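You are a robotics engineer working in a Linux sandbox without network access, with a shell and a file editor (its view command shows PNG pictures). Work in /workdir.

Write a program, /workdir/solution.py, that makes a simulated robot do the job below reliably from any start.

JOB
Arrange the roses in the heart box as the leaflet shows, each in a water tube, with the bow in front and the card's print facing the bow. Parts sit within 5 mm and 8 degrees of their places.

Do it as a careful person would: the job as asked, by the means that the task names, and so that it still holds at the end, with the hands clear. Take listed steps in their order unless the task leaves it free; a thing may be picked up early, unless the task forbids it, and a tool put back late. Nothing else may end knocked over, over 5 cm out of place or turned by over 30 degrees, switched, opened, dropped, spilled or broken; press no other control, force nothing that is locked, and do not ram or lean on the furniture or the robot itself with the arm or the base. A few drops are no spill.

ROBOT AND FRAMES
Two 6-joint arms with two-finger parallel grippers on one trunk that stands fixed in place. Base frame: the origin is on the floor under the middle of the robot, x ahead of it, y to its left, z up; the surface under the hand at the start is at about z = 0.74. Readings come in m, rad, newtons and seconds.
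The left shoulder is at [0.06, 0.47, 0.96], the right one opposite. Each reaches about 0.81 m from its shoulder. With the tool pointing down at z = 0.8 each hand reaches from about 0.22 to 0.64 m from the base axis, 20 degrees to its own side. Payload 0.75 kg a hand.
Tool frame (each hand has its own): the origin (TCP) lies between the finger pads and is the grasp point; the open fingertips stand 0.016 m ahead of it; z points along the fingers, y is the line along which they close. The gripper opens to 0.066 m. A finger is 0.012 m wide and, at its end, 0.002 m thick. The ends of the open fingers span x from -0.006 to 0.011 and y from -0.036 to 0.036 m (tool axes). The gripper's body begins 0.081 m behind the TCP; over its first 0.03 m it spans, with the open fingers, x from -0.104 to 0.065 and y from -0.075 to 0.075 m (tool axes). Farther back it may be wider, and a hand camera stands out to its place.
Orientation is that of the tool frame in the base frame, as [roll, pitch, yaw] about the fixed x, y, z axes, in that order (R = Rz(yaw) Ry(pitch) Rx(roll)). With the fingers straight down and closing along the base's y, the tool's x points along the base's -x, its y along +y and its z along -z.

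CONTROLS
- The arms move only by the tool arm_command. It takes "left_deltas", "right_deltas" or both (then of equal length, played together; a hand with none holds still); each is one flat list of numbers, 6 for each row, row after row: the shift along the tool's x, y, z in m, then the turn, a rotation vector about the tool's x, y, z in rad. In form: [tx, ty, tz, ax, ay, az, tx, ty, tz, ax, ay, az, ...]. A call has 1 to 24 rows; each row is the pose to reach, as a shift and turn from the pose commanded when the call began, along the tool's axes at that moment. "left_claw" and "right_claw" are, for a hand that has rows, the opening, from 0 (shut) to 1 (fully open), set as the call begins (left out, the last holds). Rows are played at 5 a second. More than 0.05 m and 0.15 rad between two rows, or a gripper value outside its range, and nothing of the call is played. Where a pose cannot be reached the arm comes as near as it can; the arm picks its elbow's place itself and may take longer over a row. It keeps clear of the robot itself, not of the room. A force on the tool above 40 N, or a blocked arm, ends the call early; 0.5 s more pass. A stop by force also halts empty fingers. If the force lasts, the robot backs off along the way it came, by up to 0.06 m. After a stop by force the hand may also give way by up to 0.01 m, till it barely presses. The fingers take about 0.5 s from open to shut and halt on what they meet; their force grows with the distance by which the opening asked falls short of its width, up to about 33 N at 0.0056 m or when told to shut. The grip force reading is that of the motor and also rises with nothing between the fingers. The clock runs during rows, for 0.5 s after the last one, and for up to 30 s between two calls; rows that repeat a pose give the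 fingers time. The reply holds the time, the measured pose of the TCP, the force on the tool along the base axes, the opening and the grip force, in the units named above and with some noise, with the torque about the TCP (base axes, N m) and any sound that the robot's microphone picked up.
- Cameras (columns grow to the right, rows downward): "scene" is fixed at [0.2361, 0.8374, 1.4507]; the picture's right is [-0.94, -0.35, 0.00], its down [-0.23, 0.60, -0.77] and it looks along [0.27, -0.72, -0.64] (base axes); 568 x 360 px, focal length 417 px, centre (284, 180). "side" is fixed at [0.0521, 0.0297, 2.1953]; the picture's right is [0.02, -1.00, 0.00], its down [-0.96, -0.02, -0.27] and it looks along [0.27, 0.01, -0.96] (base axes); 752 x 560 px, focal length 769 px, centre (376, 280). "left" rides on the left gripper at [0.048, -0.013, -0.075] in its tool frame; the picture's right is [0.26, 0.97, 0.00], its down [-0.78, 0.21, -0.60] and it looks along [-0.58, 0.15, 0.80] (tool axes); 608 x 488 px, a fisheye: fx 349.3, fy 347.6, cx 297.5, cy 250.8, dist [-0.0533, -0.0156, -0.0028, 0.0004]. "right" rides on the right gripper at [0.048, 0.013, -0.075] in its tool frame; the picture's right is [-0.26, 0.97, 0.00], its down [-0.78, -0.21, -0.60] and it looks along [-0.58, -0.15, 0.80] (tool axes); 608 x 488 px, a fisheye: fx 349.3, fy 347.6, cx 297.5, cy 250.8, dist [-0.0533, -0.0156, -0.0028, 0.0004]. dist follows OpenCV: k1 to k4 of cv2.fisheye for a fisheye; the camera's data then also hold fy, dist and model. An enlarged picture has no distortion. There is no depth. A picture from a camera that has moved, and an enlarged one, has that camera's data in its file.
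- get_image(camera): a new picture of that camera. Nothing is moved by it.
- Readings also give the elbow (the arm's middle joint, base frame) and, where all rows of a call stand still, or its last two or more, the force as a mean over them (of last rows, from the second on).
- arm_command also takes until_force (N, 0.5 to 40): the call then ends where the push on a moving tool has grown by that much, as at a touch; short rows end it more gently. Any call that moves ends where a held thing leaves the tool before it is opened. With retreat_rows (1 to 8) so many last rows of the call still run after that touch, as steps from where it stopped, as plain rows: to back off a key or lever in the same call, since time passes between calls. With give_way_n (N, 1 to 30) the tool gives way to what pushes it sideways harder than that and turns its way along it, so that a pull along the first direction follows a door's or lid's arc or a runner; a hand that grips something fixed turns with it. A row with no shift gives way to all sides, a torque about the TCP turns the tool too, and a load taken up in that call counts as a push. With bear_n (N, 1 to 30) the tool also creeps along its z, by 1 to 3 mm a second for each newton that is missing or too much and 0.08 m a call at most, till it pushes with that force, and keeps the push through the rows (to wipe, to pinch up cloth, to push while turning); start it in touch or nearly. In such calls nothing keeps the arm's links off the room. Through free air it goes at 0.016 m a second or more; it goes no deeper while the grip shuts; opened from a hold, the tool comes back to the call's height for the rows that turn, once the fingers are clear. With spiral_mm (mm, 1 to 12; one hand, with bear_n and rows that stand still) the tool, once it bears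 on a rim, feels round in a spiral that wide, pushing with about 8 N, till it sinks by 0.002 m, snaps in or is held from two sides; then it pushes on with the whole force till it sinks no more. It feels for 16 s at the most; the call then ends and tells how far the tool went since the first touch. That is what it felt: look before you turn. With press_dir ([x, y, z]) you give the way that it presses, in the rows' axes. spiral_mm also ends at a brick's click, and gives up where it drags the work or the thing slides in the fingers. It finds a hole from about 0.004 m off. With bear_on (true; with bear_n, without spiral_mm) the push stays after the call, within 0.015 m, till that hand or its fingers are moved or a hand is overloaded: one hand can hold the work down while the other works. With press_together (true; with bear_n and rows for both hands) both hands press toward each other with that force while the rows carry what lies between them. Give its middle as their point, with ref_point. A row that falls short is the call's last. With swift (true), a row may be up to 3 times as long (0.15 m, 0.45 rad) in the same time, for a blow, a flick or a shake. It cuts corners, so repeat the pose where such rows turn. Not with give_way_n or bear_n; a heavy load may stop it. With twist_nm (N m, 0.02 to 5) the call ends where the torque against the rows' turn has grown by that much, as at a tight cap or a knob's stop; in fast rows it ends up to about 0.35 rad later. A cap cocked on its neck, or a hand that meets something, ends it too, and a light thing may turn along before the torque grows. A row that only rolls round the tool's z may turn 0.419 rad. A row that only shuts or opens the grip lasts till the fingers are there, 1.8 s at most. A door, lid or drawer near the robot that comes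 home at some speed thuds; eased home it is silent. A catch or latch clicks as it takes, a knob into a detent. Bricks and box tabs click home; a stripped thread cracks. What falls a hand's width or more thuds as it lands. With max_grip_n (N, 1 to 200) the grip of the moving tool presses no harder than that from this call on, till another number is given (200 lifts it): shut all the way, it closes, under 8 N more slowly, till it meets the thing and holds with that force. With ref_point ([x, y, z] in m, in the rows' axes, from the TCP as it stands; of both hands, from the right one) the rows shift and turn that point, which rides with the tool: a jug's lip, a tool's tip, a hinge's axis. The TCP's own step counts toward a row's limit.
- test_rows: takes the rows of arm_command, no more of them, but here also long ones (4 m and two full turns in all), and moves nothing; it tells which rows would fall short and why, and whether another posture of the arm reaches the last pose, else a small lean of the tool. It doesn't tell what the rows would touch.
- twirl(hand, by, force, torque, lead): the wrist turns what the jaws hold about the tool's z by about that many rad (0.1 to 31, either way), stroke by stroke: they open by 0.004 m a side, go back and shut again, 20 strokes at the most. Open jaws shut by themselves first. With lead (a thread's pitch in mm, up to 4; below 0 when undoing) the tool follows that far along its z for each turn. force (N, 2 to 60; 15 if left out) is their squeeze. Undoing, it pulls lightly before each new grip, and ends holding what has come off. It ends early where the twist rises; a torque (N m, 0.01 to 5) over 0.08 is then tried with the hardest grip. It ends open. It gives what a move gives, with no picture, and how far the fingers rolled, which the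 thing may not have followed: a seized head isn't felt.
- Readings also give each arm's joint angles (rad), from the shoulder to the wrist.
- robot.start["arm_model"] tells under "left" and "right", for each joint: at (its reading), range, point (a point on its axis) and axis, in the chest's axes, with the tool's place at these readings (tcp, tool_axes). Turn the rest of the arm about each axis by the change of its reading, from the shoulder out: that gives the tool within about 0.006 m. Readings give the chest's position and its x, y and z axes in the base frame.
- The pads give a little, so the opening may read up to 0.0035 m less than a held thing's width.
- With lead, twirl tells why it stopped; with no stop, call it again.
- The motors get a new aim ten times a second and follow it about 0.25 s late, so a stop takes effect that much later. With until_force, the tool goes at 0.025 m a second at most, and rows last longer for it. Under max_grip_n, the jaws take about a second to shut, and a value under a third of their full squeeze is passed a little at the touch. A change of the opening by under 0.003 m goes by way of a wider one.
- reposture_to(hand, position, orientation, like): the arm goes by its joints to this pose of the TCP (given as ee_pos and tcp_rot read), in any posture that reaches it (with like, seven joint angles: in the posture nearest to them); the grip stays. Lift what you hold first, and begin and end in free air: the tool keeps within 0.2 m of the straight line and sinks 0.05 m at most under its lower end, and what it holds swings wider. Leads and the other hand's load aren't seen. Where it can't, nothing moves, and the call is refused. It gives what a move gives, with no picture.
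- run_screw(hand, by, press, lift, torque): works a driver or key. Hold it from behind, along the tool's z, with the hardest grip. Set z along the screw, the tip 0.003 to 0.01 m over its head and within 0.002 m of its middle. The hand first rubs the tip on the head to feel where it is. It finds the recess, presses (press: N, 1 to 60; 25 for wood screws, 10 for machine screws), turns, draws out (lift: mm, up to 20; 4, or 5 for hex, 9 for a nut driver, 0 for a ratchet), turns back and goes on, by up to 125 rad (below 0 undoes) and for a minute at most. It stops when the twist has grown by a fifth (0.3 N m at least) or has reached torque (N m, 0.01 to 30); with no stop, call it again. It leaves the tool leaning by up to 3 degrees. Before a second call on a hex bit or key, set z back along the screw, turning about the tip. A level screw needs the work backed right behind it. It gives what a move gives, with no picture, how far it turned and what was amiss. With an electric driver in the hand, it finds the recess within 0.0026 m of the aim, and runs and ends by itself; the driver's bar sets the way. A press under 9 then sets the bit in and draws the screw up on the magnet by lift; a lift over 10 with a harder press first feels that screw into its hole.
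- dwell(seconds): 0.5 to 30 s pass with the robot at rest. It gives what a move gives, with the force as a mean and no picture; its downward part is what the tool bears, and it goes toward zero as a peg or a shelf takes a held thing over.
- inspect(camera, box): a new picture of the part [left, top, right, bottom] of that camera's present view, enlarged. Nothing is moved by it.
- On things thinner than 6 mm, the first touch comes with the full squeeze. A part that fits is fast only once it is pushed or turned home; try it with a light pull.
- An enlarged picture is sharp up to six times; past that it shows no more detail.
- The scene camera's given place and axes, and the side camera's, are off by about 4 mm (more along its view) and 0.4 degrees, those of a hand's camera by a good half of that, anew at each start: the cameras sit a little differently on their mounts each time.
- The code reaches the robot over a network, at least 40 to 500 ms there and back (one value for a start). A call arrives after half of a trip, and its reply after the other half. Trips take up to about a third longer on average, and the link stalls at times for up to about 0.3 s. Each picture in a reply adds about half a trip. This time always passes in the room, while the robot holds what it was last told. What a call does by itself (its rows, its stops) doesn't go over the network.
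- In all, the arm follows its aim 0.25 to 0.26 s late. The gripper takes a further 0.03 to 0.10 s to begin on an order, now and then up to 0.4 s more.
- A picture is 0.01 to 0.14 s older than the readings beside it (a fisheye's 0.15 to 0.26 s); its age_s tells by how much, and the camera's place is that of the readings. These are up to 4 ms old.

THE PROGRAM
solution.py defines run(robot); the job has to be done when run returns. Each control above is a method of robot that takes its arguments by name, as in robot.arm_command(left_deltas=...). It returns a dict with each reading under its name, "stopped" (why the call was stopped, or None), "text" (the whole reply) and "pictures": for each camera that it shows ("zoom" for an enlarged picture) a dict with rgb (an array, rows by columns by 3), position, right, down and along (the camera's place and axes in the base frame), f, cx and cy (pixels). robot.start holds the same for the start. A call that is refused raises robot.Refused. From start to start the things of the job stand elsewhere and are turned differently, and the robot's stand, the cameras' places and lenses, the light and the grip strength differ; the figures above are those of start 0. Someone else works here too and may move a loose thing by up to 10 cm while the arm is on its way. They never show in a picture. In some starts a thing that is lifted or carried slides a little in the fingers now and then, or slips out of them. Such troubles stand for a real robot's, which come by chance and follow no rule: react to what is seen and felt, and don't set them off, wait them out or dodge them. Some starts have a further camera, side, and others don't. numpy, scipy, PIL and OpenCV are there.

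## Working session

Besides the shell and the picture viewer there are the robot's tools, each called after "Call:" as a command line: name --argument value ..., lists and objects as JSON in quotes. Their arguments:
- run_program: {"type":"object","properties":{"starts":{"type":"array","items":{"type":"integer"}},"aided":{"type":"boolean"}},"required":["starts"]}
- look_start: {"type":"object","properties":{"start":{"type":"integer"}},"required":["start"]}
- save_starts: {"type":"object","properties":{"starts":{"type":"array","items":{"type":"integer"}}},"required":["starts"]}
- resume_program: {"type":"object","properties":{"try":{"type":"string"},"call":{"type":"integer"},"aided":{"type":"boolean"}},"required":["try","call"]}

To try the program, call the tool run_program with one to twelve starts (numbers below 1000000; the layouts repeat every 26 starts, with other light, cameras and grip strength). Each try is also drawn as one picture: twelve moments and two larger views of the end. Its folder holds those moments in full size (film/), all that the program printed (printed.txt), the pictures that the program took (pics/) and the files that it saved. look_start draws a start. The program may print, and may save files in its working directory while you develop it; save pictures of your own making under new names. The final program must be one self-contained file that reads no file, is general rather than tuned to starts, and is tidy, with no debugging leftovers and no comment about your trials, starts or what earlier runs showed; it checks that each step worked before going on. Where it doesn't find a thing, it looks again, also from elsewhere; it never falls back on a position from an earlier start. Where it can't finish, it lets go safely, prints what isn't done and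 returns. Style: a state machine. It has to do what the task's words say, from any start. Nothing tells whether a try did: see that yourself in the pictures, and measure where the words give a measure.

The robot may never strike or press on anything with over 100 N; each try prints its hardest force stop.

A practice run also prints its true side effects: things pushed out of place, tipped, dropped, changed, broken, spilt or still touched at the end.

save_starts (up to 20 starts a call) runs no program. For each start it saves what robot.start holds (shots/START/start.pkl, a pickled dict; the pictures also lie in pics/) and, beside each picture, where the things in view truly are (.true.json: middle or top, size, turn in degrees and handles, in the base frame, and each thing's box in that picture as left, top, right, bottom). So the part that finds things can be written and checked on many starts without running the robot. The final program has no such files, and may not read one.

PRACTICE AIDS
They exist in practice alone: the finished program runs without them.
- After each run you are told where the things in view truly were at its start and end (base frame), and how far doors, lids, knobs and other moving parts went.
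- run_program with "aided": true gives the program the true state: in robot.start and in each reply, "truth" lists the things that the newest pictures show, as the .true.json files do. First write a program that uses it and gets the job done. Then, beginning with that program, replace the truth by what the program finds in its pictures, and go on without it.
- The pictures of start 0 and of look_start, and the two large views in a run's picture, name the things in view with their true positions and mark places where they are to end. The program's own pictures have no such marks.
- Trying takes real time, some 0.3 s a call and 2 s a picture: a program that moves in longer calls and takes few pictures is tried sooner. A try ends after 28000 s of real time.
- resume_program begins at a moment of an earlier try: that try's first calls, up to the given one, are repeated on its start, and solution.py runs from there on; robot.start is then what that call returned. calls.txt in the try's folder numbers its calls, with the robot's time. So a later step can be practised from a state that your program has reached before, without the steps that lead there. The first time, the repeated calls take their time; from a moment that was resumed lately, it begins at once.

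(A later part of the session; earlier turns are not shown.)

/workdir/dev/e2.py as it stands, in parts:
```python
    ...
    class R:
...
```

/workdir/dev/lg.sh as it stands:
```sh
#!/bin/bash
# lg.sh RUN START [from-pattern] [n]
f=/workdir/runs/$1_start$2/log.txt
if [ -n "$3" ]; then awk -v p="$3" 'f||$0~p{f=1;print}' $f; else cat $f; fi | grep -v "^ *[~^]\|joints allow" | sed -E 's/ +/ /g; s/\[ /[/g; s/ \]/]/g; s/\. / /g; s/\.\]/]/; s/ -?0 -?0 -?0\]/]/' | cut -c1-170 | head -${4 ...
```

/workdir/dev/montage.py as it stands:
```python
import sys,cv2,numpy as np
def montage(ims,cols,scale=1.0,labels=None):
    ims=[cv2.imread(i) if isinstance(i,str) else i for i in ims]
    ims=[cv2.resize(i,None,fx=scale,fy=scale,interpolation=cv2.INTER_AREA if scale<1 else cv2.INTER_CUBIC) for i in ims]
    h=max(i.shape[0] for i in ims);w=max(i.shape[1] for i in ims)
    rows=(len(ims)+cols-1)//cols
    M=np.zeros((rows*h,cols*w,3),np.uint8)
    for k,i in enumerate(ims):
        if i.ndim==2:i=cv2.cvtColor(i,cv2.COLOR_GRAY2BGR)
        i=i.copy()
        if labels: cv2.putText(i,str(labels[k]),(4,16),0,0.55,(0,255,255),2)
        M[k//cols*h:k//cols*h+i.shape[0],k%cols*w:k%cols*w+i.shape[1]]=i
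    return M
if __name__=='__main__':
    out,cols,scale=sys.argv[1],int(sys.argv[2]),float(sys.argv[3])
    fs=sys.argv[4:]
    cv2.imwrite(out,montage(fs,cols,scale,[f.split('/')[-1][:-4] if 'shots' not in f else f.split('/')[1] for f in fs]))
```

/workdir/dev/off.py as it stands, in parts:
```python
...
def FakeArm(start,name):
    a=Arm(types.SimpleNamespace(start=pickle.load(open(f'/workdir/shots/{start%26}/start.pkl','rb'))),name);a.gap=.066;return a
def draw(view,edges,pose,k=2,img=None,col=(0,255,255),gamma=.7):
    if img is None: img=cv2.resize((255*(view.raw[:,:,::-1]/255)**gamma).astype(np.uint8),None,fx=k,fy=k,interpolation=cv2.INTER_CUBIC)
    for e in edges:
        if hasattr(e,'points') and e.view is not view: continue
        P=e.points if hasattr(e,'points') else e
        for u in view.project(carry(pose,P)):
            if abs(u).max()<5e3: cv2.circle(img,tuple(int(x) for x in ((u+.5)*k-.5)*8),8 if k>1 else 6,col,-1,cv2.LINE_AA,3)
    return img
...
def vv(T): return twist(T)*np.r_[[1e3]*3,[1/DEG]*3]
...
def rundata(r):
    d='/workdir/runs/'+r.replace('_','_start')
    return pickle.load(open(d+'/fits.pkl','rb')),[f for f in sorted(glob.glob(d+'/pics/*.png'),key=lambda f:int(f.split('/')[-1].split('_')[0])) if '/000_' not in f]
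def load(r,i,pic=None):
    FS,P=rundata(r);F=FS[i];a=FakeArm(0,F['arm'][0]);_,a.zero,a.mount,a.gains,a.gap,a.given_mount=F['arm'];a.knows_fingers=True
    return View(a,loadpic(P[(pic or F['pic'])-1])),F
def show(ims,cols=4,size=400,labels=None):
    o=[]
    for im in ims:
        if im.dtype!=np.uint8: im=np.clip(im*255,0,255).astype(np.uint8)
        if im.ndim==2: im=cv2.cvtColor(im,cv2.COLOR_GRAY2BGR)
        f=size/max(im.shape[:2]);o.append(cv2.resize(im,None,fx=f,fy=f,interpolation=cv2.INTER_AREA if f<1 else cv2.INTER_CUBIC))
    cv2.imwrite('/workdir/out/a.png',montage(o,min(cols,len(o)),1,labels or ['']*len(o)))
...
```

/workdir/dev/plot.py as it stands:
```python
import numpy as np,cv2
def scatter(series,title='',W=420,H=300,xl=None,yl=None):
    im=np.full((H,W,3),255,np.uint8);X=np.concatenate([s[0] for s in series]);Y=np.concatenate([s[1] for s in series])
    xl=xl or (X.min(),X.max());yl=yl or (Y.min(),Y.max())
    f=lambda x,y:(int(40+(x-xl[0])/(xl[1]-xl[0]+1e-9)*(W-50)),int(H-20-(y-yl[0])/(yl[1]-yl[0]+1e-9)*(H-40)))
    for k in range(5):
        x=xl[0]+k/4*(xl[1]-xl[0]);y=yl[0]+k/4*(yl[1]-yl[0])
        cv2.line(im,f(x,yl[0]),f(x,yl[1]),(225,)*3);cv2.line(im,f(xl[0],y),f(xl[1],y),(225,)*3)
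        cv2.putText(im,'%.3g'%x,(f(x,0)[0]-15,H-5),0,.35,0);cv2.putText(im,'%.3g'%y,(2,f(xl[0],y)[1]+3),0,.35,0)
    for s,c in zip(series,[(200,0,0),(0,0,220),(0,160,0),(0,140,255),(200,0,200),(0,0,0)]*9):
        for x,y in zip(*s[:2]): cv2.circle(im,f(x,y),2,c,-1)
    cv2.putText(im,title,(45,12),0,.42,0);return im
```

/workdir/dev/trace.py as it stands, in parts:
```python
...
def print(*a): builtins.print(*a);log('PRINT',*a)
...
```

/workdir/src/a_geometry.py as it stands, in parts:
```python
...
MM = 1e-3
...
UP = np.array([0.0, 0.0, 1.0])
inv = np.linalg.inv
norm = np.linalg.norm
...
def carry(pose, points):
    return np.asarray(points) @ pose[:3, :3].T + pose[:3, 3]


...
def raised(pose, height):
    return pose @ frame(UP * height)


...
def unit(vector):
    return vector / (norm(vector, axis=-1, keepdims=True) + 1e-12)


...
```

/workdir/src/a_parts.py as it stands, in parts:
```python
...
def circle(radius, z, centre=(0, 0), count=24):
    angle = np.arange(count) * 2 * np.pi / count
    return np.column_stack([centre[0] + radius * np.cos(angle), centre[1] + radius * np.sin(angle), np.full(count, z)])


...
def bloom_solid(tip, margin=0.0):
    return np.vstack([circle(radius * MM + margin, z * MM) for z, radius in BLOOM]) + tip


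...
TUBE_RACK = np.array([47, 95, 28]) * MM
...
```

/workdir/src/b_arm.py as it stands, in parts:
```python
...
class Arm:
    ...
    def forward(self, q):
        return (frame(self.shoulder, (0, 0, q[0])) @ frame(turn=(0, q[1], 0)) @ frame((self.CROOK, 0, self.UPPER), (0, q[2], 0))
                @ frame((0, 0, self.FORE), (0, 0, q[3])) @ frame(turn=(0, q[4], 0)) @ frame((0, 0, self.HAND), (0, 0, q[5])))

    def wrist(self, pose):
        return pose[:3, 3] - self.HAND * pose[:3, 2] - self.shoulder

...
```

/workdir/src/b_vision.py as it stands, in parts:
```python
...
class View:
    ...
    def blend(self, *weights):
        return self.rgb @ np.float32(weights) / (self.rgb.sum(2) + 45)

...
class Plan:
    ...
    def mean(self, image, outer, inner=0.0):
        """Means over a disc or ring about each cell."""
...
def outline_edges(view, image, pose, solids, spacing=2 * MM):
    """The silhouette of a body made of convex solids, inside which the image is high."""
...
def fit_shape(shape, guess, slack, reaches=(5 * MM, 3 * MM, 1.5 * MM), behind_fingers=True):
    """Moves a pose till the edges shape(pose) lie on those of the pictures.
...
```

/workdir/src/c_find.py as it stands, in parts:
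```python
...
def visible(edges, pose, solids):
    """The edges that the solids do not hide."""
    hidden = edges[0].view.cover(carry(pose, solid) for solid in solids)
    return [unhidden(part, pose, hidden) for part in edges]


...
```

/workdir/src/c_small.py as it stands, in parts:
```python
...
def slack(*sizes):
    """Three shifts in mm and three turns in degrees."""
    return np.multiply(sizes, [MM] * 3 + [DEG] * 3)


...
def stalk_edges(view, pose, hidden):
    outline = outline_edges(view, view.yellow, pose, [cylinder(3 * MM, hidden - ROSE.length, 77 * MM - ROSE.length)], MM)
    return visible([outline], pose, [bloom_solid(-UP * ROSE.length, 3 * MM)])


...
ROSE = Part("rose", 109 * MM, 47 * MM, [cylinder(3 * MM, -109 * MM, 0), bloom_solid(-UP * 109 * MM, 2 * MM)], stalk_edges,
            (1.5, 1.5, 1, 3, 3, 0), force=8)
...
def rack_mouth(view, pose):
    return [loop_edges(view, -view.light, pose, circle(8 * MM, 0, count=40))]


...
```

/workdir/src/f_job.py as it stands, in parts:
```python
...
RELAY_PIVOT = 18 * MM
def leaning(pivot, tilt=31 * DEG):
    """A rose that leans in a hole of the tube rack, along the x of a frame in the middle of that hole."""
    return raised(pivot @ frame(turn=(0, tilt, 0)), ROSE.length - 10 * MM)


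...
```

Call:
run_program --starts '[0,8,19]' --aided true

```text
start 0: the program ran to its end; ended at 304 s after 193 calls; force stops 0; side effects: none; picture: runs/015_start0/film.png
truly, at the start (base frame, m): heart box middle [0.541, 0.025, 0.783], turned -86.0 degrees; tube insert middle [0.587, 0.368, 0.765], turned -77.0 degrees; capped water tube middle [0.328, 0.103, 0.785], turned -86.0 degrees; short red rose middle [0.54, -0.278, 0.81], turned -101.0 degrees; capped water tube middle [0.331, 0.055, 0.785], turned -86.0 degrees; short pink rose middle [0.476, -0.186, 0.81], turned -54.0 degrees; capped water tube middle [0.334, 0.008, 0.785], turned -86.0 degrees; short pink rose middle [0.618, -0.294, 0.81], turned -7.0 degrees; capped water tube middle [0.337, -0.04, 0.785], turned -86.0 degrees; short white rose middle [0.447, -0.342, 0.81], turned 40.0 degrees; capped water tube middle [0.376, 0.107, 0.785], turned -86.0 degrees; short red rose middle [0.526, -0.357, 0.81], turned 87.0 degrees; capped water tube middle [0.379, 0.059, 0.785], turned -86.0 degrees; short red rose middle [0.463, -0.263, 0.81], turned 134.0 degrees; capped water tube middle [0.382, 0.011, 0.785], turned -86.0 degrees; short red rose middle [0.604, -0.373, 0.81], turned -179.0 degrees
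truly, at the end (base frame, m): heart box middle [0.541, 0.025, 0.783], turned -86.0 degrees; tube insert middle [0.587, 0.368, 0.765], turned -77.0 degrees; capped water tube middle [0.328, 0.103, 0.785], turned -86.0 degrees; short red rose middle [0.54, -0.278, 0.81], turned -101.0 degrees; capped water tube middle [0.331, 0.055, 0.785], turned -86.0 degrees; short pink rose middle [0.476, -0.186, 0.81], turned -54.0 degrees; capped water tube middle [0.334, 0.008, 0.785], turned -86.0 degrees; short pink rose middle [0.618, -0.294, 0.81], turned -7.0 degrees; capped water tube middle [0.337, -0.04, 0.785], turned -86.0 degrees; short white rose middle [0.447, -0.342, 0.81], turned 40.0 degrees; capped water tube middle [0.376, 0.107, 0.785], turned -86.0 degrees; short red rose middle [0.526, -0.357, 0.81], turned 87.0 degrees; capped water tube middle [0.379, 0.059, 0.785], turned -86.0 degrees; short red rose middle [0.463, -0.263, 0.81], turned 134.0 degrees; capped water tube middle [0.382, 0.011, 0.785], turned -86.0 degrees; short red rose middle [0.604, -0.373, 0.81], turned -179.0 degrees
1.0 ['time: 1.0']
3.3 ['time: 3.3']

start 8: the program ran to its end; ended at 307 s after 193 calls; force stops 0; side effects: none; picture: runs/015_start8/film.png
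truly, at the start (base frame, m): heart box middle [0.544, 0.18, 0.783], turned -90.0 degrees; tube insert middle [0.57, 0.441, 0.765], turned -80.0 degrees; capped water tube middle [0.338, 0.248, 0.785], turned -86.0 degrees; short red rose middle [0.577, -0.068, 0.81], turned -83.0 degrees; capped water tube middle [0.341, 0.2, 0.785], turned -86.0 degrees; short pink rose middle [0.487, 0.0, 0.81], turned -36.0 degrees; capped water tube middle [0.345, 0.152, 0.785], turned -86.0 degrees; short pink rose middle [0.656, -0.059, 0.81], turned 11.0 degrees; capped water tube middle [0.348, 0.104, 0.785], turned -86.0 degrees; short white rose middle [0.508, -0.157, 0.81], turned 58.0 degrees; capped water tube middle [0.386, 0.251, 0.785], turned -86.0 degrees; short red rose middle [0.588, -0.147, 0.81], turned 105.0 degrees; capped water tube middle [0.389, 0.204, 0.785], turned -86.0 degrees; short red rose middle [0.498, -0.078, 0.81], turned 152.0 degrees; capped water tube middle [0.393, 0.156, 0.785], turned -86.0 degrees; short red rose middle [0.667, -0.138, 0.81], turned -161.0 degrees
truly, at the end (base frame, m): heart box middle [0.544, 0.18, 0.783], turned -90.0 degrees; tube insert middle [0.57, 0.441, 0.765], turned -80.0 degrees; capped water tube middle [0.338, 0.248, 0.785], turned -86.0 degrees; short red rose middle [0.577, -0.068, 0.81], turned -83.0 degrees; capped water tube middle [0.341, 0.2, 0.785], turned -86.0 degrees; short pink rose middle [0.487, 0.0, 0.81], turned -36.0 degrees; capped water tube middle [0.345, 0.152, 0.785], turned -86.0 degrees; short pink rose middle [0.656, -0.059, 0.81], turned 11.0 degrees; capped water tube middle [0.348, 0.104, 0.785], turned -86.0 degrees; short white rose middle [0.508, -0.157, 0.81], turned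 58.0 degrees; capped water tube middle [0.386, 0.251, 0.785], turned -86.0 degrees; short red rose middle [0.588, -0.147, 0.81], turned 105.0 degrees; capped water tube middle [0.389, 0.204, 0.785], turned -86.0 degrees; short red rose middle [0.498, -0.078, 0.81], turned 152.0 degrees; capped water tube middle [0.393, 0.156, 0.785], turned -86.0 degrees; short red rose middle [0.667, -0.138, 0.81], turned -161.0 degrees
1.0 ['time: 1.0']
3.5 ['time: 3.5']

start 19: the program ran to its end; ended at 300 s after 193 calls; force stops 0; side effects: none; picture: runs/015_start19/film.png
truly, at the start (base frame, m): heart box middle [0.489, -0.011, 0.783], turned -90.0 degrees; tube insert middle [0.444, 0.264, 0.765], turned -67.0 degrees; capped water tube middle [0.213, 0.051, 0.785], turned -83.0 degrees; short red rose middle [0.455, -0.291, 0.81], turned -110.0 degrees; capped water tube middle [0.219, 0.003, 0.785], turned -83.0 degrees; short pink rose middle [0.407, -0.19, 0.81], turned -63.0 degrees; capped water tube middle [0.224, -0.045, 0.785], turned -83.0 degrees; short pink rose middle [0.53, -0.319, 0.81], turned -16.0 degrees; capped water tube middle [0.23, -0.092, 0.785], turned -83.0 degrees; short white rose middle [0.354, -0.339, 0.81], turned 31.0 degrees; capped water tube middle [0.261, 0.056, 0.785], turned -83.0 degrees; short red rose middle [0.429, -0.366, 0.81], turned 78.0 degrees; capped water tube middle [0.267, 0.008, 0.785], turned -83.0 degrees; short red rose middle [0.381, -0.264, 0.81], turned 125.0 degrees; capped water tube middle [0.272, -0.039, 0.785], turned -83.0 degrees; short red rose middle [0.503, -0.395, 0.81], turned 172.0 degrees
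truly, at the end (base frame, m): heart box middle [0.489, -0.011, 0.783], turned -90.0 degrees; tube insert middle [0.444, 0.264, 0.765], turned -67.0 degrees; capped water tube middle [0.213, 0.051, 0.785], turned -83.0 degrees; short red rose middle [0.455, -0.291, 0.81], turned -110.0 degrees; capped water tube middle [0.219, 0.003, 0.785], turned -83.0 degrees; short pink rose middle [0.407, -0.19, 0.81], turned -63.0 degrees; capped water tube middle [0.224, -0.045, 0.785], turned -83.0 degrees; short pink rose middle [0.53, -0.319, 0.81], turned -16.0 degrees; capped water tube middle [0.23, -0.092, 0.785], turned -83.0 degrees; short white rose middle [0.354, -0.339, 0.81], turned 31.0 degrees; capped water tube middle [0.261, 0.056, 0.785], turned -83.0 degrees; short red rose middle [0.429, -0.366, 0.81], turned 78.0 degrees; capped water tube middle [0.267, 0.008, 0.785], turned -83.0 degrees; short red rose middle [0.381, -0.264, 0.81], turned 125.0 degrees; capped water tube middle [0.272, -0.039, 0.785], turned -83.0 degrees; short red rose middle [0.503, -0.395, 0.81], turned 172.0 degrees
1.0 ['time: 1.0']
3.3 ['time: 3.3']
```

```bash
cd /workdir; cat > dev/t31.py <<'E'
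exec(open('/workdir/dev/off.py').read())
from plot import scatter
np.set_printoptions(precision=1)
D=pickle.load(open('runs/015_start0/id.pkl','rb'))
for d in D[:24]: print(d[0][0],d[1],(d[2]-d[3])*1e3,(d[2]-np.delete(d[4],2))*1e3,d[5])
ims={}
for s,h in ((8,'left'),(0,'left'),(19,'left'),(8,'right')):
    D=[d for d in pickle.load(open(f'runs/015_start{s}/id.pkl','rb')) if d[0]==h and d[1]=='arrive']
    C=np.array([d[2] for d in D]);R=np.array([np.delete(d[4],2) for d in D]);R2=np.array([d[3] for d in D]);S=np.array([d[5] for d in D]);a=FakeArm(s,h)
    print(s,h,'pose-joint',(R2-R).mean(0)*1e3,(R2-R).std(0)*1e3,any(d[8] for d in D))
    rad=np.array([norm(a.wrist(a.forward(q))[:2]) for q in R]);fore=np.sin(R[:,1]+R[:,2]);X=[rad,rad,fore,R[:,3],R[:,1]+R[:,2]+R[:,4],R[:,5]]
    for k in range(6): ims[k,s,h]=scatter([(X[k][q],1e3*(C-R)[q,k]) for q in (S[:,k]>0,S[:,k]<0)],f'{s} {h} j{k}',350,170,yl=(-50,10) if k in(1,2) else (-12,12))
ims=[ims[k] for k in sorted(ims)]
cv2.imwrite('out/a.png',montage(ims,4,1,['']*len(ims)))
E
python3 dev/t31.py
```

```text
l sync [ -0.7  -2.5 -22.4  -0.7   9.1  -0.8] [-1858.2    -3.    -22.3     3.4     9.3 -1848.5] None
l down [-0.6 -0.8 -4.2  0.2 -1.4 -0.7] [-1858.2    -1.4    -1.3     3.4    -2.3 -1848.6] None
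r sync [ -0.  -17.7 -15.8   2.6   5.4   0. ] [  0.1 -18.5 -15.3   1.3   4.2  -0.4] None
r down [-0.7 -7.4  3.4  3.3 -5.8 -1.2] [ 0.1 -7.1  3.9  1.3 -5.4 -0.2] None
l arrive [  2.5 -44.   -6.8   2.5  -7.4  -2.7] [-1786.1   -43.3    -6.    153.3    -7.3 -1007.8] [ 1 -1 -1  1 -1 -1]
l wait [  2.1 -42.8  -7.    3.7  -5.6  -4.2] [-1786.1   -43.3    -6.    153.3    -7.3 -1009.8] [ 1 -1 -1  1 -1 -1]
l back1 [  0.1 -35.6  -0.4  -1.2  -7.8   3.1] [-1788.6   -35.8    -1.    147.6    -8.5 -1007.1] [-1  1  1 -1  1  1]
l back2 [ -3.1 -26.5   0.8   0.8  -2.2   0. ] [-1791.1   -28.3     3.    142.8    -3.8  -998.3] [-1  1  1 -1  1  1]
l back3 [ -3.4 -18.3 -10.5  -1.    3.2   3.4] [-1794.6   -20.8    -6.    133.1    -0.   -991.6] [-1  1  1 -1  1  1]
l back4 [ -3.3 -12.8  -6.6   0.2  -4.6   1.5] [-1801.1   -13.3    -6.    126.3    -4.3  -983.8] [-1  1  1 -1  1  1]
l back5 [-3.  -5.7 -1.3 -1.8 -1.   4.3] [-1805.6    -5.8    -1.    118.6    -0.5  -978.1] [-1  1  1 -1  1  1]
l back6 [ -3.2  -0.9 -16.7  -4.1   9.2   6.8] [-1811.1    -2.3   -14.    114.8     6.2  -974.3] [-1  1  1 -1  1  1]
l back7 [-1.9 -6.7 -8.6 -7.2  2.6  9. ] [-1817.6    -6.8    -9.    110.1     3.   -967.6] [-1  1  1 -1  1  1]
l back8 [ -4.3  -2.7 -10.6   0.4   4.8   6.8] [-1820.1    -4.3    -7.     95.3     1.7  -956.8] [-1  1  1 -1  1  1]
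l arrive [ -2.4  -2.1 -17.9  -2.9  -7.   -5.6] [-1727.8    -1.6   -17.1    14.7    -8.5   -77.6] [-1  1 -1 -1 -1 -1]
l arrive [  1.5 -21.5   0.6   0.5   3.8   0.3] [-1691.8   -21.6     0.9    68.7     2.5   -22.6] [ 1 -1  1  1  1  1]
l on1 [  1.4 -19.    0.2   2.7   5.8   0.1] [-1688.8   -20.6     0.9    70.7     4.5   -20.6] [ 1 -1  1  1  1  1]
l on2 [  1.9 -21.5   2.5   3.8   2.    1.7] [-1686.8   -20.6     0.9    76.7     1.5   -18.6] [ 1 -1  1  1  1  1]
l on3 [  2.9 -19.8   0.    3.9   3.8   2.1] [-1682.8   -20.6    -0.1    78.7     3.5   -15.6] [ 1 -1  1  1  1  1]
l arrive [ -1.8 -30.9 -12.   -0.7  -2.8   1.8] [-1862.2   -30.1   -13.   -185.9    -3.1   615.6] [-1 -1 -1 -1 -1  1]
l fast [ -3.6  -6.6   0.2   6.4   5.4 -13.6] [-1821.2    -6.1    -1.   -130.9     5.9   568.6] [ 1  1  1  1  1 -1]
l arrive [ -5.4  -5.9 -20.    5.1  -1.6  -7. ] [-1503.1    -8.5   -16.3   -37.     -4.9   468.1] [-1  1 -1  1 -1 -1]
l arrive [  6.  -34.   -7.4  -7.5   1.4   6.2] [-1474.1   -33.5    -7.3   -84.      1.1   516.1] [ 1 -1  1 -1  1  1]
l arrive [  3.7  -2.4 -13.7  -2.6   7.3  -3.2] [-1696.6    -4.7   -11.6    17.6     6.1  -840.8] [ 1  1  1 -1 -1 -1]
8 left pose-joint [-1726.2     0.      0.3   -55.8    -1.3   173.6] [157.5   1.    1.5 141.5   1.3 555.3] False
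0 left pose-joint [-1726.7    -0.4     0.9   -56.5    -1.2   173.8] [158.2   1.    1.3 142.2   1.5 554.2] False
19 left pose-joint [-1726.     -0.2     0.8   -56.7    -1.    172.8] [157.1   0.8   1.1 141.4   1.1 554.6] False
8 right pose-joint [ 0.2 -0.3  1.  -0.2 -1.1  0.5] [0.7 1.1 1.5 1.2 1.2 1.3] False
```

View /workdir/out/a.png

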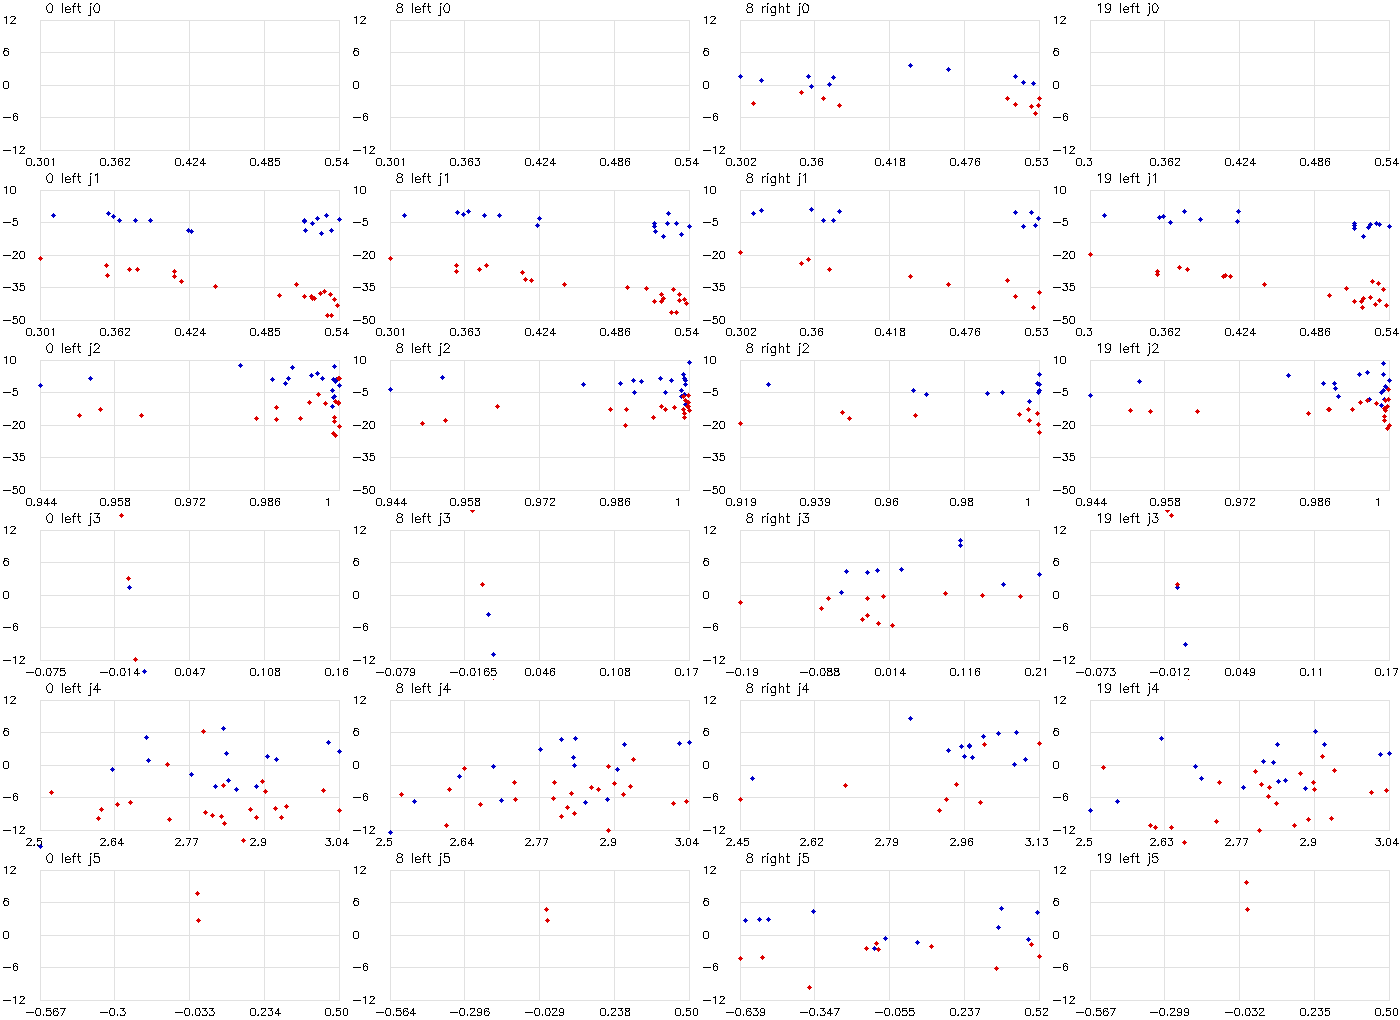

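```bash
cd /workdir; cat > dev/t31.py <<'E'
exec(open('/workdir/dev/off.py').read())
np.set_printoptions(precision=1)
DS=[pickle.load(open(f'runs/015_start{s}/id.pkl','rb')) for s in (0,8,19)]
Q=lambda d:np.delete(d[4],2)*([-1,1,1,-1,1,-1] if d[0]=='left' else 1)
for i in list(range(4,14))+list(range(30,41)): print(DS[0][i][1],*[np.round((D[i][2]-Q(D[i]))*1e3).astype(int) for D in DS])
A=[d for D in DS for d in D if d[1]=='arrive'];a=FakeArm(0,'left')
def feat(d,k):
    q=Q(d);x=[0,norm(a.wrist(a.forward(q))[:2]),np.sin(q[1]+q[2]+q[4]),np.sin(q[3])*np.sin(q[4]),np.sin(q[1]+q[2]+q[4]),0][k];return [1,d[5][k],x,x*d[5][k]]
Cs=[]
for k in range(6):
    M=np.array([feat(d,k) for d in A]);y=np.array([(d[2]-Q(d))[k]*1e3 for d in A]);c=np.linalg.lstsq(M,y,rcond=None)[0];Cs.append(c);print(k,c,(y-M@c).std())
def resid(d): return (d[2]-Q(d))-np.array([np.dot(Cs[k],feat(d,k)) for k in range(6)])/1e3
def cart(d,r):
    q=Q(d).copy();q[0]=0;return (a.forward(q+r)-a.forward(q))[:3,3]*1e3
for tag in('arrive','fast','on1','on3','back8'):
    E=np.array([[cart(d,resid(d)) for d in D if d[1]==tag] for D in DS]);print(tag,E.mean(1).ravel(),'sd',E.std((0,1)),'between starts',E.std(0,ddof=1).mean(0))
for tag in('wait','on1','on2','on3','back7','back8'):
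    E=np.array([cart(d,(d[2]-Q(d))-(p[2]-Q(p))) for D in DS for p,d in zip(D,D[1:]) if d[1]==tag]);print('step',tag,E.std(0))
E
python3 dev/t31.py
```

```text
arrive [  2 -43  -6   3  -7  -6] [  5 -42 -13  -1  -1  -1] [  2 -43  -9   5 -12  -4]
wait [  2 -43  -6   3  -7  -4] [  5 -40 -11  -1  -3   1] [  0 -38  -9   5  -6  -4]
back1 [ -1 -36  -1   2  -9   1] [  0 -33  -6  -4  -4   5] [ -1 -31  -4   2  -4   0]
back2 [ -3 -28   3  -1  -4   0] [ -2 -25  -3  -2   0   2] [ -2 -23 -11  -2   3   2]
back3 [ -5 -21  -6   1   0   0] [ -3 -18 -15  -5   9   1] [ -5 -16 -10  -1   4  -2]
back4 [ -3 -13  -6   0  -4   0] [ -5 -10 -12   2  -2  -2] [-3 -8 -8 -2  3  0]
back5 [-4 -6 -1  1 -1  2] [-4 -5 -8  1  2 -1] [-3 -6 -7 -3  2  2]
back6 [ -3  -2 -14  -3   6   6] [ -5  -7 -10  -2  -1  -1] [ -3  -5 -12  -3   4   3]
back7 [-2 -7 -9 -6  3  6] [-2 -3 -9 -6  1  2] [-1 -7 -7 -4  1  2]
back8 [-4 -4 -7  1  2  3] [ -4  -1 -13   1   6   1] [-3 -4 -7  1  1  1]
arrive [  3  -4 -18  -4   0  -6] [ 3 -9 -7 -3 -3 -7] [  3  -6 -16  -4  -3  -4]
wait [  3  -6 -18  -4   0  -6] [ 3 -9 -7 -3 -3 -7] [  3  -7 -14  -4  -3  -4]
back1 [  0 -14 -13   3  -1  -2] [  0 -17  -2   1  -1  -3] [  0 -15  -7   0   1   2]
back2 [ -2 -21  -8   5   3   2] [ -2 -24   3   5  -1   1] [ -2 -22  -2   4  -5   1]
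back3 [ -3 -29  -4   0  -1   1] [ -3 -32   3   3   1   3] [ -3 -30   1   0  -4   3]
back4 [ -4 -36   1   2  -2   4] [ -2 -39   8   2  -4   4] [ -2 -37   4   2  -5   1]
back5 [ -5 -35 -10   2   4  -1] [ -1 -37  -3  -1   0   6] [ -5 -40  -1   6  -1   3]
back6 [ -3 -35 -10   1   8   3] [ -3 -37   0   3  -2   3] [ -2 -42   2   1  -5   5]
back7 [ -5 -34 -10   1   6   6] [ -3 -41   4  -1  -7   6] [ -5 -39   0   4  -1   1]
back8 [ -3 -34  -7   3   6  -2] [ -3 -38   2   3  -3   4] [ -3 -39   0   1  -3   4]
arrive [  0 -39   1   6  -7  -2] [  0 -41   1   3  -7   5] [  2 -44   8   1 -14   3]
0 [-0.4  2.6  0.   0. ] 1.82305172188112
1 [  4.8   0.6 -52.   31. ] 2.668911126630468
2 [-10.    6.8   7.8  -2.1] 4.5047270425237045
3 [ 0.   2.8 11.5  5.7] 2.723788911227743
4 [  0.5   4.  -11.6  -4.3] 4.047977019662574
5 [-0.9  2.9  0.   0. ] 3.2972114377857613
arrive [ 0.   0.1 -0.  -0.  -0.   0.1 -0.1 -0.   0. ] sd [0.6 0.6 1.2] between starts [0.5 0.5 0.7]
fast [-0.1 -0.2  0.1  0.4 -0.  -0.2 -0.1  0.2 -0.3] sd [0.7 1.  0.9] between starts [0.5 0.7 0.6]
on1 [-0.  -0.1  0.2  0.1 -0.1  0.2 -0.1 -0.1 -0.3] sd [0.6 0.6 1. ] between starts [0.4 0.5 0.6]
on3 [-0.2 -0.2 -0.1  0.   0.2 -0.1 -0.1 -0.1 -0.3] sd [0.6 0.7 0.9] between starts [0.4 0.5 0.5]
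back8 [ 0.  -0.1  0.3  0.2 -0.4 -0.4  0.1  0.   0.1] sd [0.8 0.7 0.8] between starts [0.3 0.5 0.7]
step wait [0.4 0.3 0.9]
step on1 [0.5 0.7 0.8]
step on2 [0.5 0.6 0.6]
step on3 [0.5 0.6 0.8]
step back7 [0.6 0.8 1.3]
step back8 [0.5 0.7 1.1]
```

```bash
cd /workdir
dev/lg.sh 014 8 "STATE take_holder" 200 | grep -v "move\|settle" | head -70
```

```text
STATE take_holder t=360 call 255 cpu 15
 fit#95 recognise pick block sup 0.82 n 80 [-3 -0.3 2.7 0 0 -0.7]
 fit#96 examine sup 0.63 n 197 [1.3 -0.1 0.1 0 0 -0.1]
 grip 27.3
STATE set_holder t=375 call 266 cpu 16
 fit#97 sight sup 0.81 n 187 [1.4 0.3 -1 0.4 0.3 0.4]
 fit#98 sight sup 0.88 n 51 [1.7 -1.6 0]
 fit#99 examine sup 0.87 n 172 [-1.8 -0.9 4 0 0 -0.7]
 TRUTH heart box [0.539, 0.394, 0.783] -90.0 0 [0.74, 0.826]
 TRUTH tube insert [0.541, 0.395, 0.769] -91.0 0 [0.744, 0.794]
 TRUTH capped water tube [0.616, 0.355, 0.784] -45.0 0 [0.747, 0.822]
 TRUTH short red rose [0.577, -0.068, 0.81] -83.0 1 [0.748, 0.872]
 TRUTH capped water tube [0.617, 0.433, 0.784] -43.0 0 [0.747, 0.822]
 TRUTH short pink rose [0.487, 0.0, 0.81] -36.0 1 [0.748, 0.872]
 TRUTH capped water tube [0.576, 0.317, 0.784] -46.0 0 [0.747, 0.822]
 TRUTH short pink rose [0.656, -0.059, 0.81] 11.0 1 [0.748, 0.872]
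 TRUTH capped water tube [0.579, 0.473, 0.784] -46.0 0 [0.747, 0.822]
 TRUTH short white rose [0.508, -0.157, 0.81] 58.0 1 [0.747, 0.872]
 TRUTH capped water tube [0.578, 0.394, 0.784] -46.0 0 [0.747, 0.822]
 TRUTH short red rose [0.588, -0.147, 0.81] 105.0 1 [0.747, 0.872]
 TRUTH capped water tube [0.538, 0.356, 0.784] -46.0 0 [0.747, 0.822]
 TRUTH short red rose [0.498, -0.078, 0.81] 152.0 1 [0.747, 0.872]
 TRUTH capped water tube [0.539, 0.434, 0.784] -45.0 0 [0.747, 0.822]
 TRUTH short red rose [0.667, -0.138, 0.81] -161.0 1 [0.748, 0.872]
STATE take_rose t=386 call 275 cpu 16
 fit#100 recognise rose rack sup 0.97 n 87 [0.2 1.1 1.6 0 0 0.2]
 fit#101 bloom white sup 0.00 n 0 [0 0 0]
 grip 46.4
STATE pass_rose t=406 call 287 cpu 16
 fit#102 sight sup 0.96 n 121 [2.4 0.4 -0.1 -2 -4.6 -0]
 fit#103 sight sup 0.70 n 40 [-2.1 -0.8 0]
 fit#104 sight sup 0.88 n 140 [1.7 -0.4 -0.5 0.4 1.7 0]
 fit#105 sight sup 0.76 n 29 [1.2 2.1 0]
 fit#106 sight sup 0.95 n 142 [1.3 -0.1 -0.4 0.1 0.4 0]
 fit#107 sight sup 0.73 n 30 [-0.4 -0.4 0]
 fit#108 sight sup 0.88 n 142 [0.5 -0.4 -0 0.1 0.3 -0]
 fit#109 sight sup 0.77 n 31 [-0.5 -0.6 0]
 fit#110 sight sup 0.91 n 136 [-0.4 0.1 0.1 -0 -0.7 -0]
 fit#111 sight sup 0.74 n 31 [0.4 0.7 0]
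 fit#112 sight sup 0.87 n 136 [-0 0.1 -0.2 -0 0.1 -0]
 fit#113 sight sup 0.86 n 28 [0 -0.2 0]
 TROUBLE the rose does not go in
STATE pass_rose t=421 call 300 cpu 17
 fit#114 sight sup 0.96 n 143 [1.5 -0.5 -0.4 0.3 0.9 0]
 fit#115 sight sup 0.73 n 40 [-1.9 -0.6 0]
 fit#116 sight sup 0.97 n 143 [0.2 0.2 0.2]
 fit#117 sight sup 0.71 n 34 [0.4 1.4 0]
 fit#118 sight sup 0.95 n 145 [0.1 0.2 0.2 0 0.2 0]
 fit#119 sight sup 0.79 n 33 [-0.4 -0.1 0]
 fit#120 sight sup 0.94 n 145 [0.1 -0.5 0.3 0.1 0.1 0]
 fit#121 sight sup 0.80 n 40 [-0 -0.6 0]
 fit#122 sight sup 0.91 n 146 [0.4 -0.1 0 0 0.7 -0]
 fit#123 sight sup 0.90 n 40 [-0.1 0.4 0]
 fit#124 sight sup 0.88 n 147 [0.8 -0.1 -0.3 -0 0.7 0]
 fit#125 sight sup 0.98 n 40 [-0.5 -0.2 0]
 TROUBLE the rose does not go in
STATE pass_rose t=435 call 313 cpu 18
 fit#126 sight sup 0.86 n 147 [1.2 -0.3 -0.6 0.2 0.1 -0]
 fit#127 sight sup 0.77 n 40 [-1.7 -0.5 0]
 fit#128 sight sup 0.86 n 147 [0.4 -0.1 -0.2]
 fit#129 sight sup 0.80 n 40 [0 0.8 0]
 fit#130 sight sup 0.88 n 147 [0.1 0.1 0 0 -0.1 0]
 fit#131 sight sup 0.82 n 40 [-0.3 0.2 0]
 fit#132 sight sup 0.88 n 147 [0 -0.1 0.2 0 -0.2 0]
 fit#133 sight sup 0.75 n 40 [0.8 -0.1 0]
 fit#134 sight sup 0.83 n 132 [-1.9 0.3 0.2 -0.8 -3.4 -0.1]
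 fit#135 sight sup 0.91 n 32 [-0.7 -0.4 0]
 TRUTH short red rose [0.577, -0.068, 0.81] -83.0 1 [0.748, 0.872]
 TRUTH short pink rose [0.487, 0.0, 0.81] -36.0 1 [0.748, 0.872]
 TRUTH short pink rose [0.656, -0.059, 0.81] 11.0 1 [0.748, 0.872]
```

```bash
cd /workdir; dev/lg.sh 014 8 "STATE take_over_rose" 200 | grep -v "TRUTH" | head -26; cat > dev/t29.py <<'E'
exec(open('/workdir/dev/off.py').read())
FS,_=rundata('014_8');idx=[i for i,F in enumerate(FS) if F['state']=='set_rose'][:1]
ims=[];L=[]
for i in [97,102,112]+idx:
    v,F=load('014_8',i);ims.append(v.raw[:,:,::-1].copy());L.append(str(i))
show(ims,2,600,L)
E
python3 dev/t29.py
```

```text
STATE take_over_rose t=466 call 335 cpu 19
 fit#136 take_over_rose sup 0.91 n 126 [-1.8 0.7 0 -0 0.2 19.1]
 settle [-0 0.6 -0.3 0.5 0 -0]
 grip 42.4
 move left take [0.7 2.5 -5.8 0.8 0.1 0] gap 42.4
STATE set_rose t=482 call 345 cpu 19
 fit#137 sight sup 0.83 n 144 [2 -1.4 0.2 1.3 0.2 0]
 fit#138 sight sup 1.00 n 51 [2.7 -0.3 0]
 move left bring [-0.3 -4.8 0.2 -0.8 0.2 -0.4] gap 42.0
 settle [-0.2 0.7 -0.6 0.2 0.2 0]
 move left bring [0.6 -0.1 1.9 -0.2 -0.2 0.3] gap 42.0
 move left bring [-0.5 0.2 2.5 0.1 -0.1 0.1] gap 41.8
 fit#139 bloom white sup 0.00 n 0 [0 0 0]
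STATE take_rose t=499 call 357 cpu 19
 move right travel [7.5 13.3 0.4 0.4 -0.2 0.8] gap 65.9
 fit#140 recognise rose rack sup 0.96 n 88 [0.2 0.4 1.5 0 0 0.4]
 move right travel [-3.6 -5.7 -28.6 -3.8 2.7 0.7] gap 65.9
 fit#141 bloom pink sup 0.00 n 0 [0 0 0]
 move right take [-2.4 -5.5 -22.1 -3.1 2.2 1.1] gap 65.9
 move right g [-2.5 -5.4 -13.1 -2.3 1.7 0.7] gap 65.9
 move right g [-2.7 -5.5 -12.1 -2.4 1.9 0.4] gap 65.9
 move right g [-2.6 -3.9 -7.5 -1.7 1.3 -0.2] gap 65.9
 move right g [-2.8 -3.6 -5.1 -1.4 1.2 -0.1] gap 65.9
 move right g [-3.3 -3.9 -3.1 -1.1 1.1 -0.1] gap 65.9
 settle [-3.3 -3.9 -3.1 -1.1 1.1 -0.1]
 grip 44.5
```

View /workdir/out/a.png

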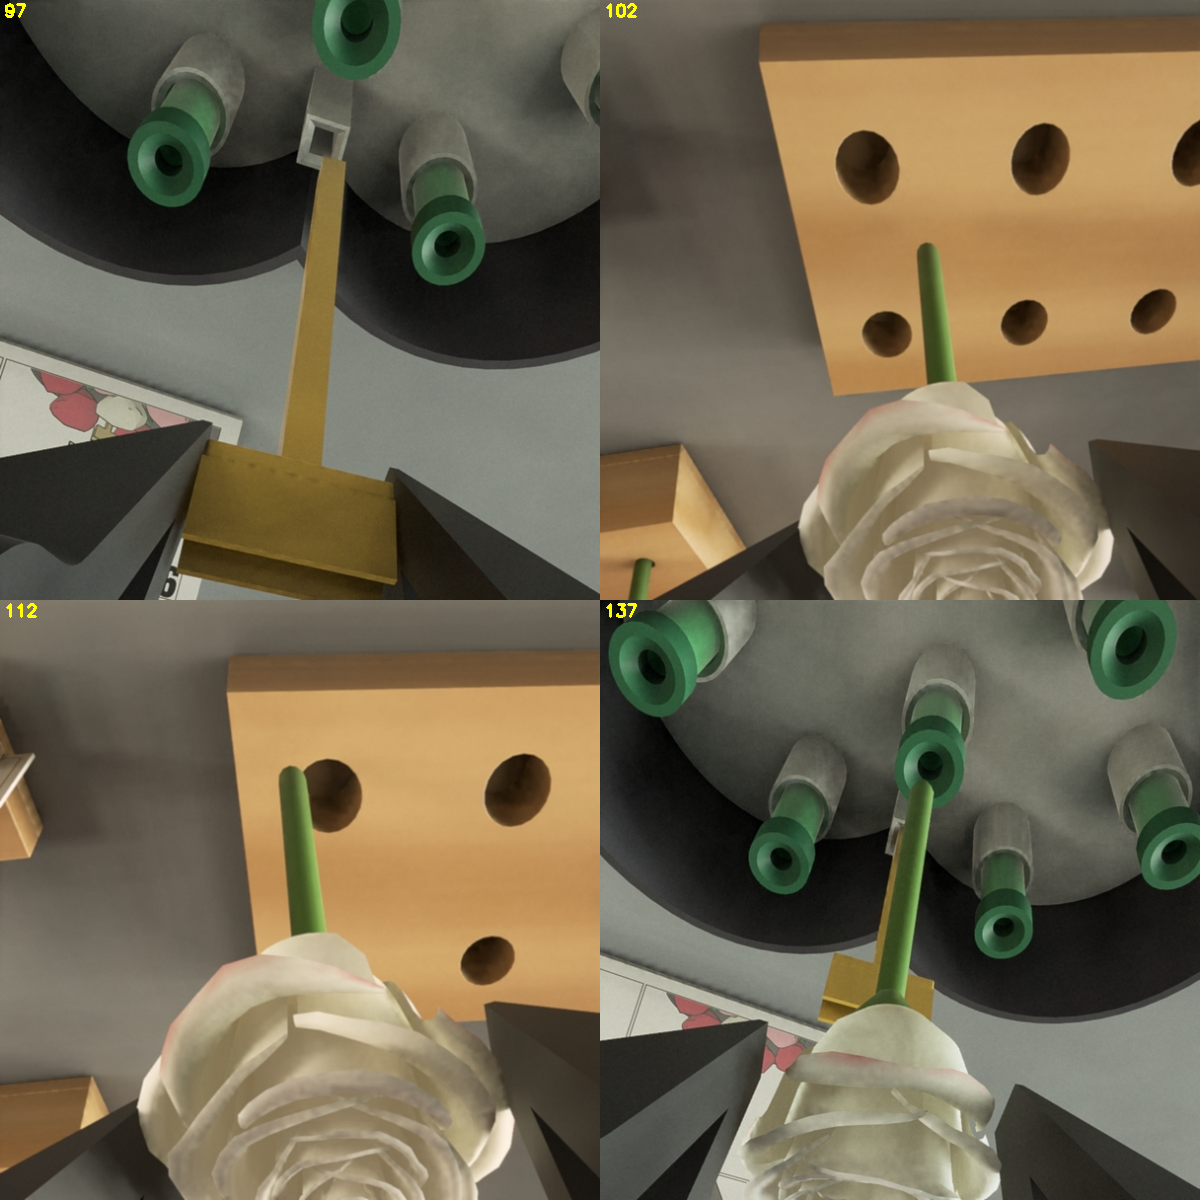

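```bash
cd /workdir; cat > dev/t29.py <<'E'
exec(open('/workdir/dev/off.py').read())
ims=[];L=[];ms=[]
for i in [102,137,136,139]:
    v,F=load('014_8',i);P=F['guess']
    if i==136: P=leaning(F['pose']);v,_=load('014_8',i,F['pic']+1)
    if i==139: P=raised(P,-.008)
    print(vv(inv(v.tool)@P))
    ims.append(draw(v,[outline_edges(v,v.green,P,[ROSE.body[0],bloom_solid(-UP*.109)],2*MM),circle(.003,-.032)],P,1,col=(255,0,255)));L.append(str(i))
    ms.append(np.clip(np.minimum(v.blend(-7,7,0),v.blend(6,0,-6)),0,1))
show(ims+ms,4,370,L*2)
E
python3 dev/t29.py
```

```text
[   7.09   -0.44    5.65   -0.   -161.39   -0.45]
[   3.29    0.21    3.62   55.8  -153.38   -8.83]
[  13.25   -1.5    37.17   55.4  -153.94   -9.22]
[  15.41    0.04   47.44   -0.74 -163.39    1.75]
```

View /workdir/out/a.png

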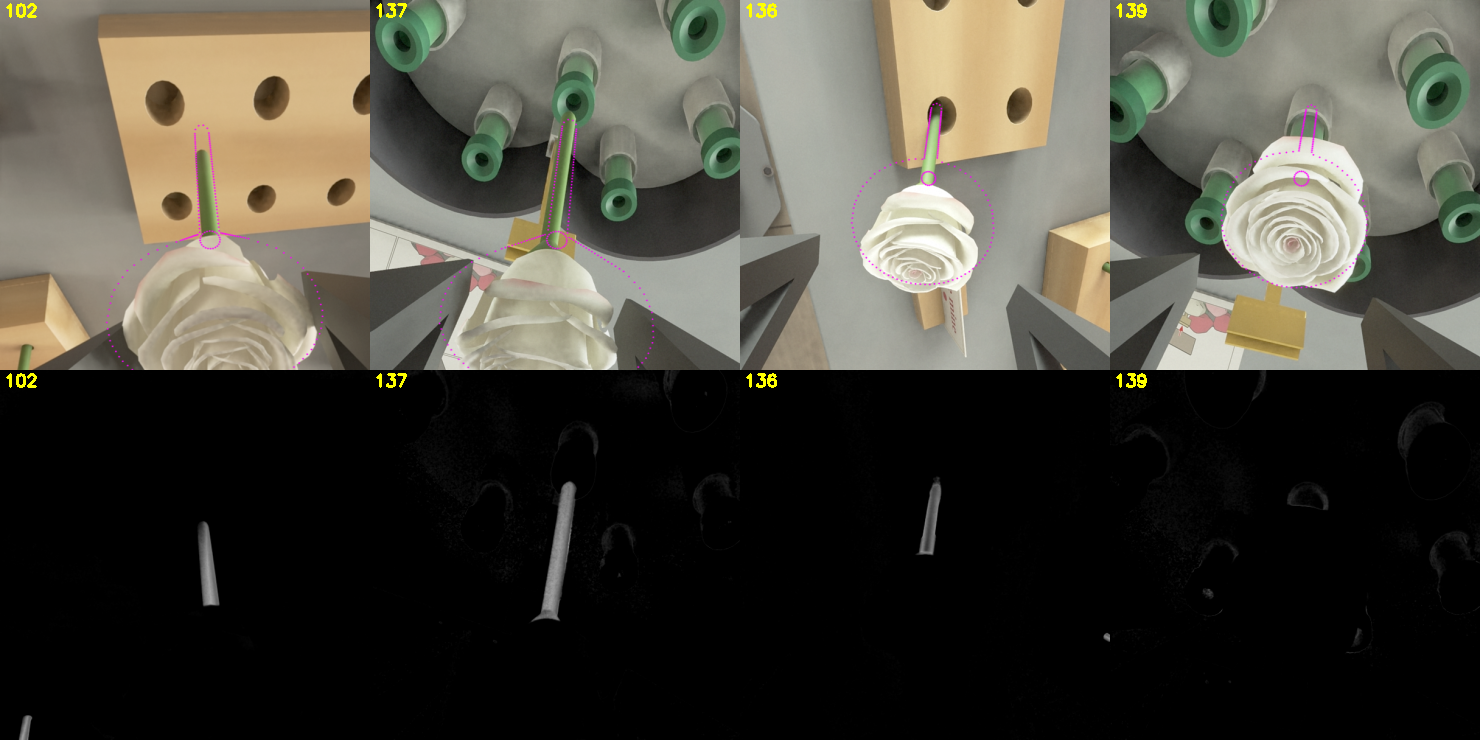

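```bash
cd /workdir; grep -n -B9 "STATE take_over_rose" runs/014_start8/log.txt | head -10;  grep "white rose" runs/014_start8/log.txt; cat > dev/t29.py <<'E'
exec(open('/workdir/dev/off.py').read())
np.set_printoptions(precision=1)
v1,F=load('014_8',136);v2,_=load('014_8',136,F['pic']+1)
for v in(v1,v2): v.yellow=np.clip(np.minimum(v.blend(-7,7,0),v.blend(6,0,-6)),0,1);print(unit(v.eye-F['pose'][:3,3])*100)
print(F['pose'][:3,0])
local, mouth = leaning(np.eye(4)), raised(np.eye(4), TUBE_RACK[2] - RELAY_PIVOT)
def edges(view,pose):
    hole = visible(rack_mouth(view, pose @ mouth), pose @ mouth, [carry(inv(mouth) @ local, ROSE.body[0])])
    return ([part._replace(points=carry(local, part.points)) for part in stalk_edges(view, pose @ local, 24 * MM)]
            + [part._replace(points=carry(mouth, part.points)) for part in hole])
print(carry(leaning(F['pose']),-UP*.0475)*1e3)
for V in ([v1],[v1,v2]):
    f=fit_shape(lambda p:[e for v in V for e in edges(v,p)],F['pose'],slack(3,3,0,0,3,15));print(f.support,vv(inv(F['pose'])@f.pose),carry(leaning(f.pose),-UP*.0475)*1e3)
show([draw(v,edges(v,f.pose),f.pose,1,draw(v,[outline_edges(v,v.green,leaning(f.pose),[bloom_solid(-UP*.109)])],leaning(f.pose),1),col=(255,0,255)) for v in V],2,600)
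E
python3 dev/t29.py
```

```text
288-    move right travel [22.7  9.4 14.7  0.4 -0.5  0.3] gap 65.9
289-  TRUTH short red rose [0.577, -0.068, 0.81] -83.0 1 [0.748, 0.872]
290-  TRUTH short pink rose [0.487, 0.0, 0.81] -36.0 1 [0.748, 0.872]
291-  TRUTH short pink rose [0.656, -0.059, 0.81] 11.0 1 [0.748, 0.872]
292-  TRUTH short white rose [0.329, 0.082, 0.797] 44.0 40 [0.732, 0.862]
293-  TRUTH short red rose [0.588, -0.147, 0.81] 105.0 1 [0.747, 0.872]
294-  TRUTH short red rose [0.498, -0.078, 0.81] 152.0 1 [0.747, 0.872]
295-  TRUTH short red rose [0.667, -0.138, 0.81] -161.0 1 [0.748, 0.872]
296-[ 319.8   91.6  802.1   43.4    7.  -156.3]
297:STATE take_over_rose t=466 call 335 cpu 19
  TRUTH short white rose [0.508, -0.157, 0.81] 58.0 1 [0.747, 0.872]
  TRUTH short white rose [0.329, 0.082, 0.797] 44.0 40 [0.732, 0.862]
  TRUTH short white rose [0.578, 0.394, 0.815] 142.0 1 [0.753, 0.877]
  TRUTH short white rose [0.578, 0.394, 0.815] 142.0 1 [0.753, 0.877]
[-33.7  14.2  93.1]
[-39.    1.5  92.1]
[-0.8 -0.6 -0. ]
[325.7  83.6 802. ]
0.93846154 [-0.2 -0.2 -0.   0.   2.1  3.9] [325.6  81.5 801. ]
0.9346154 [-0.8 -0.5 -0.  -0.   4.9  7.5] [325.5  79.4 799.6]
```

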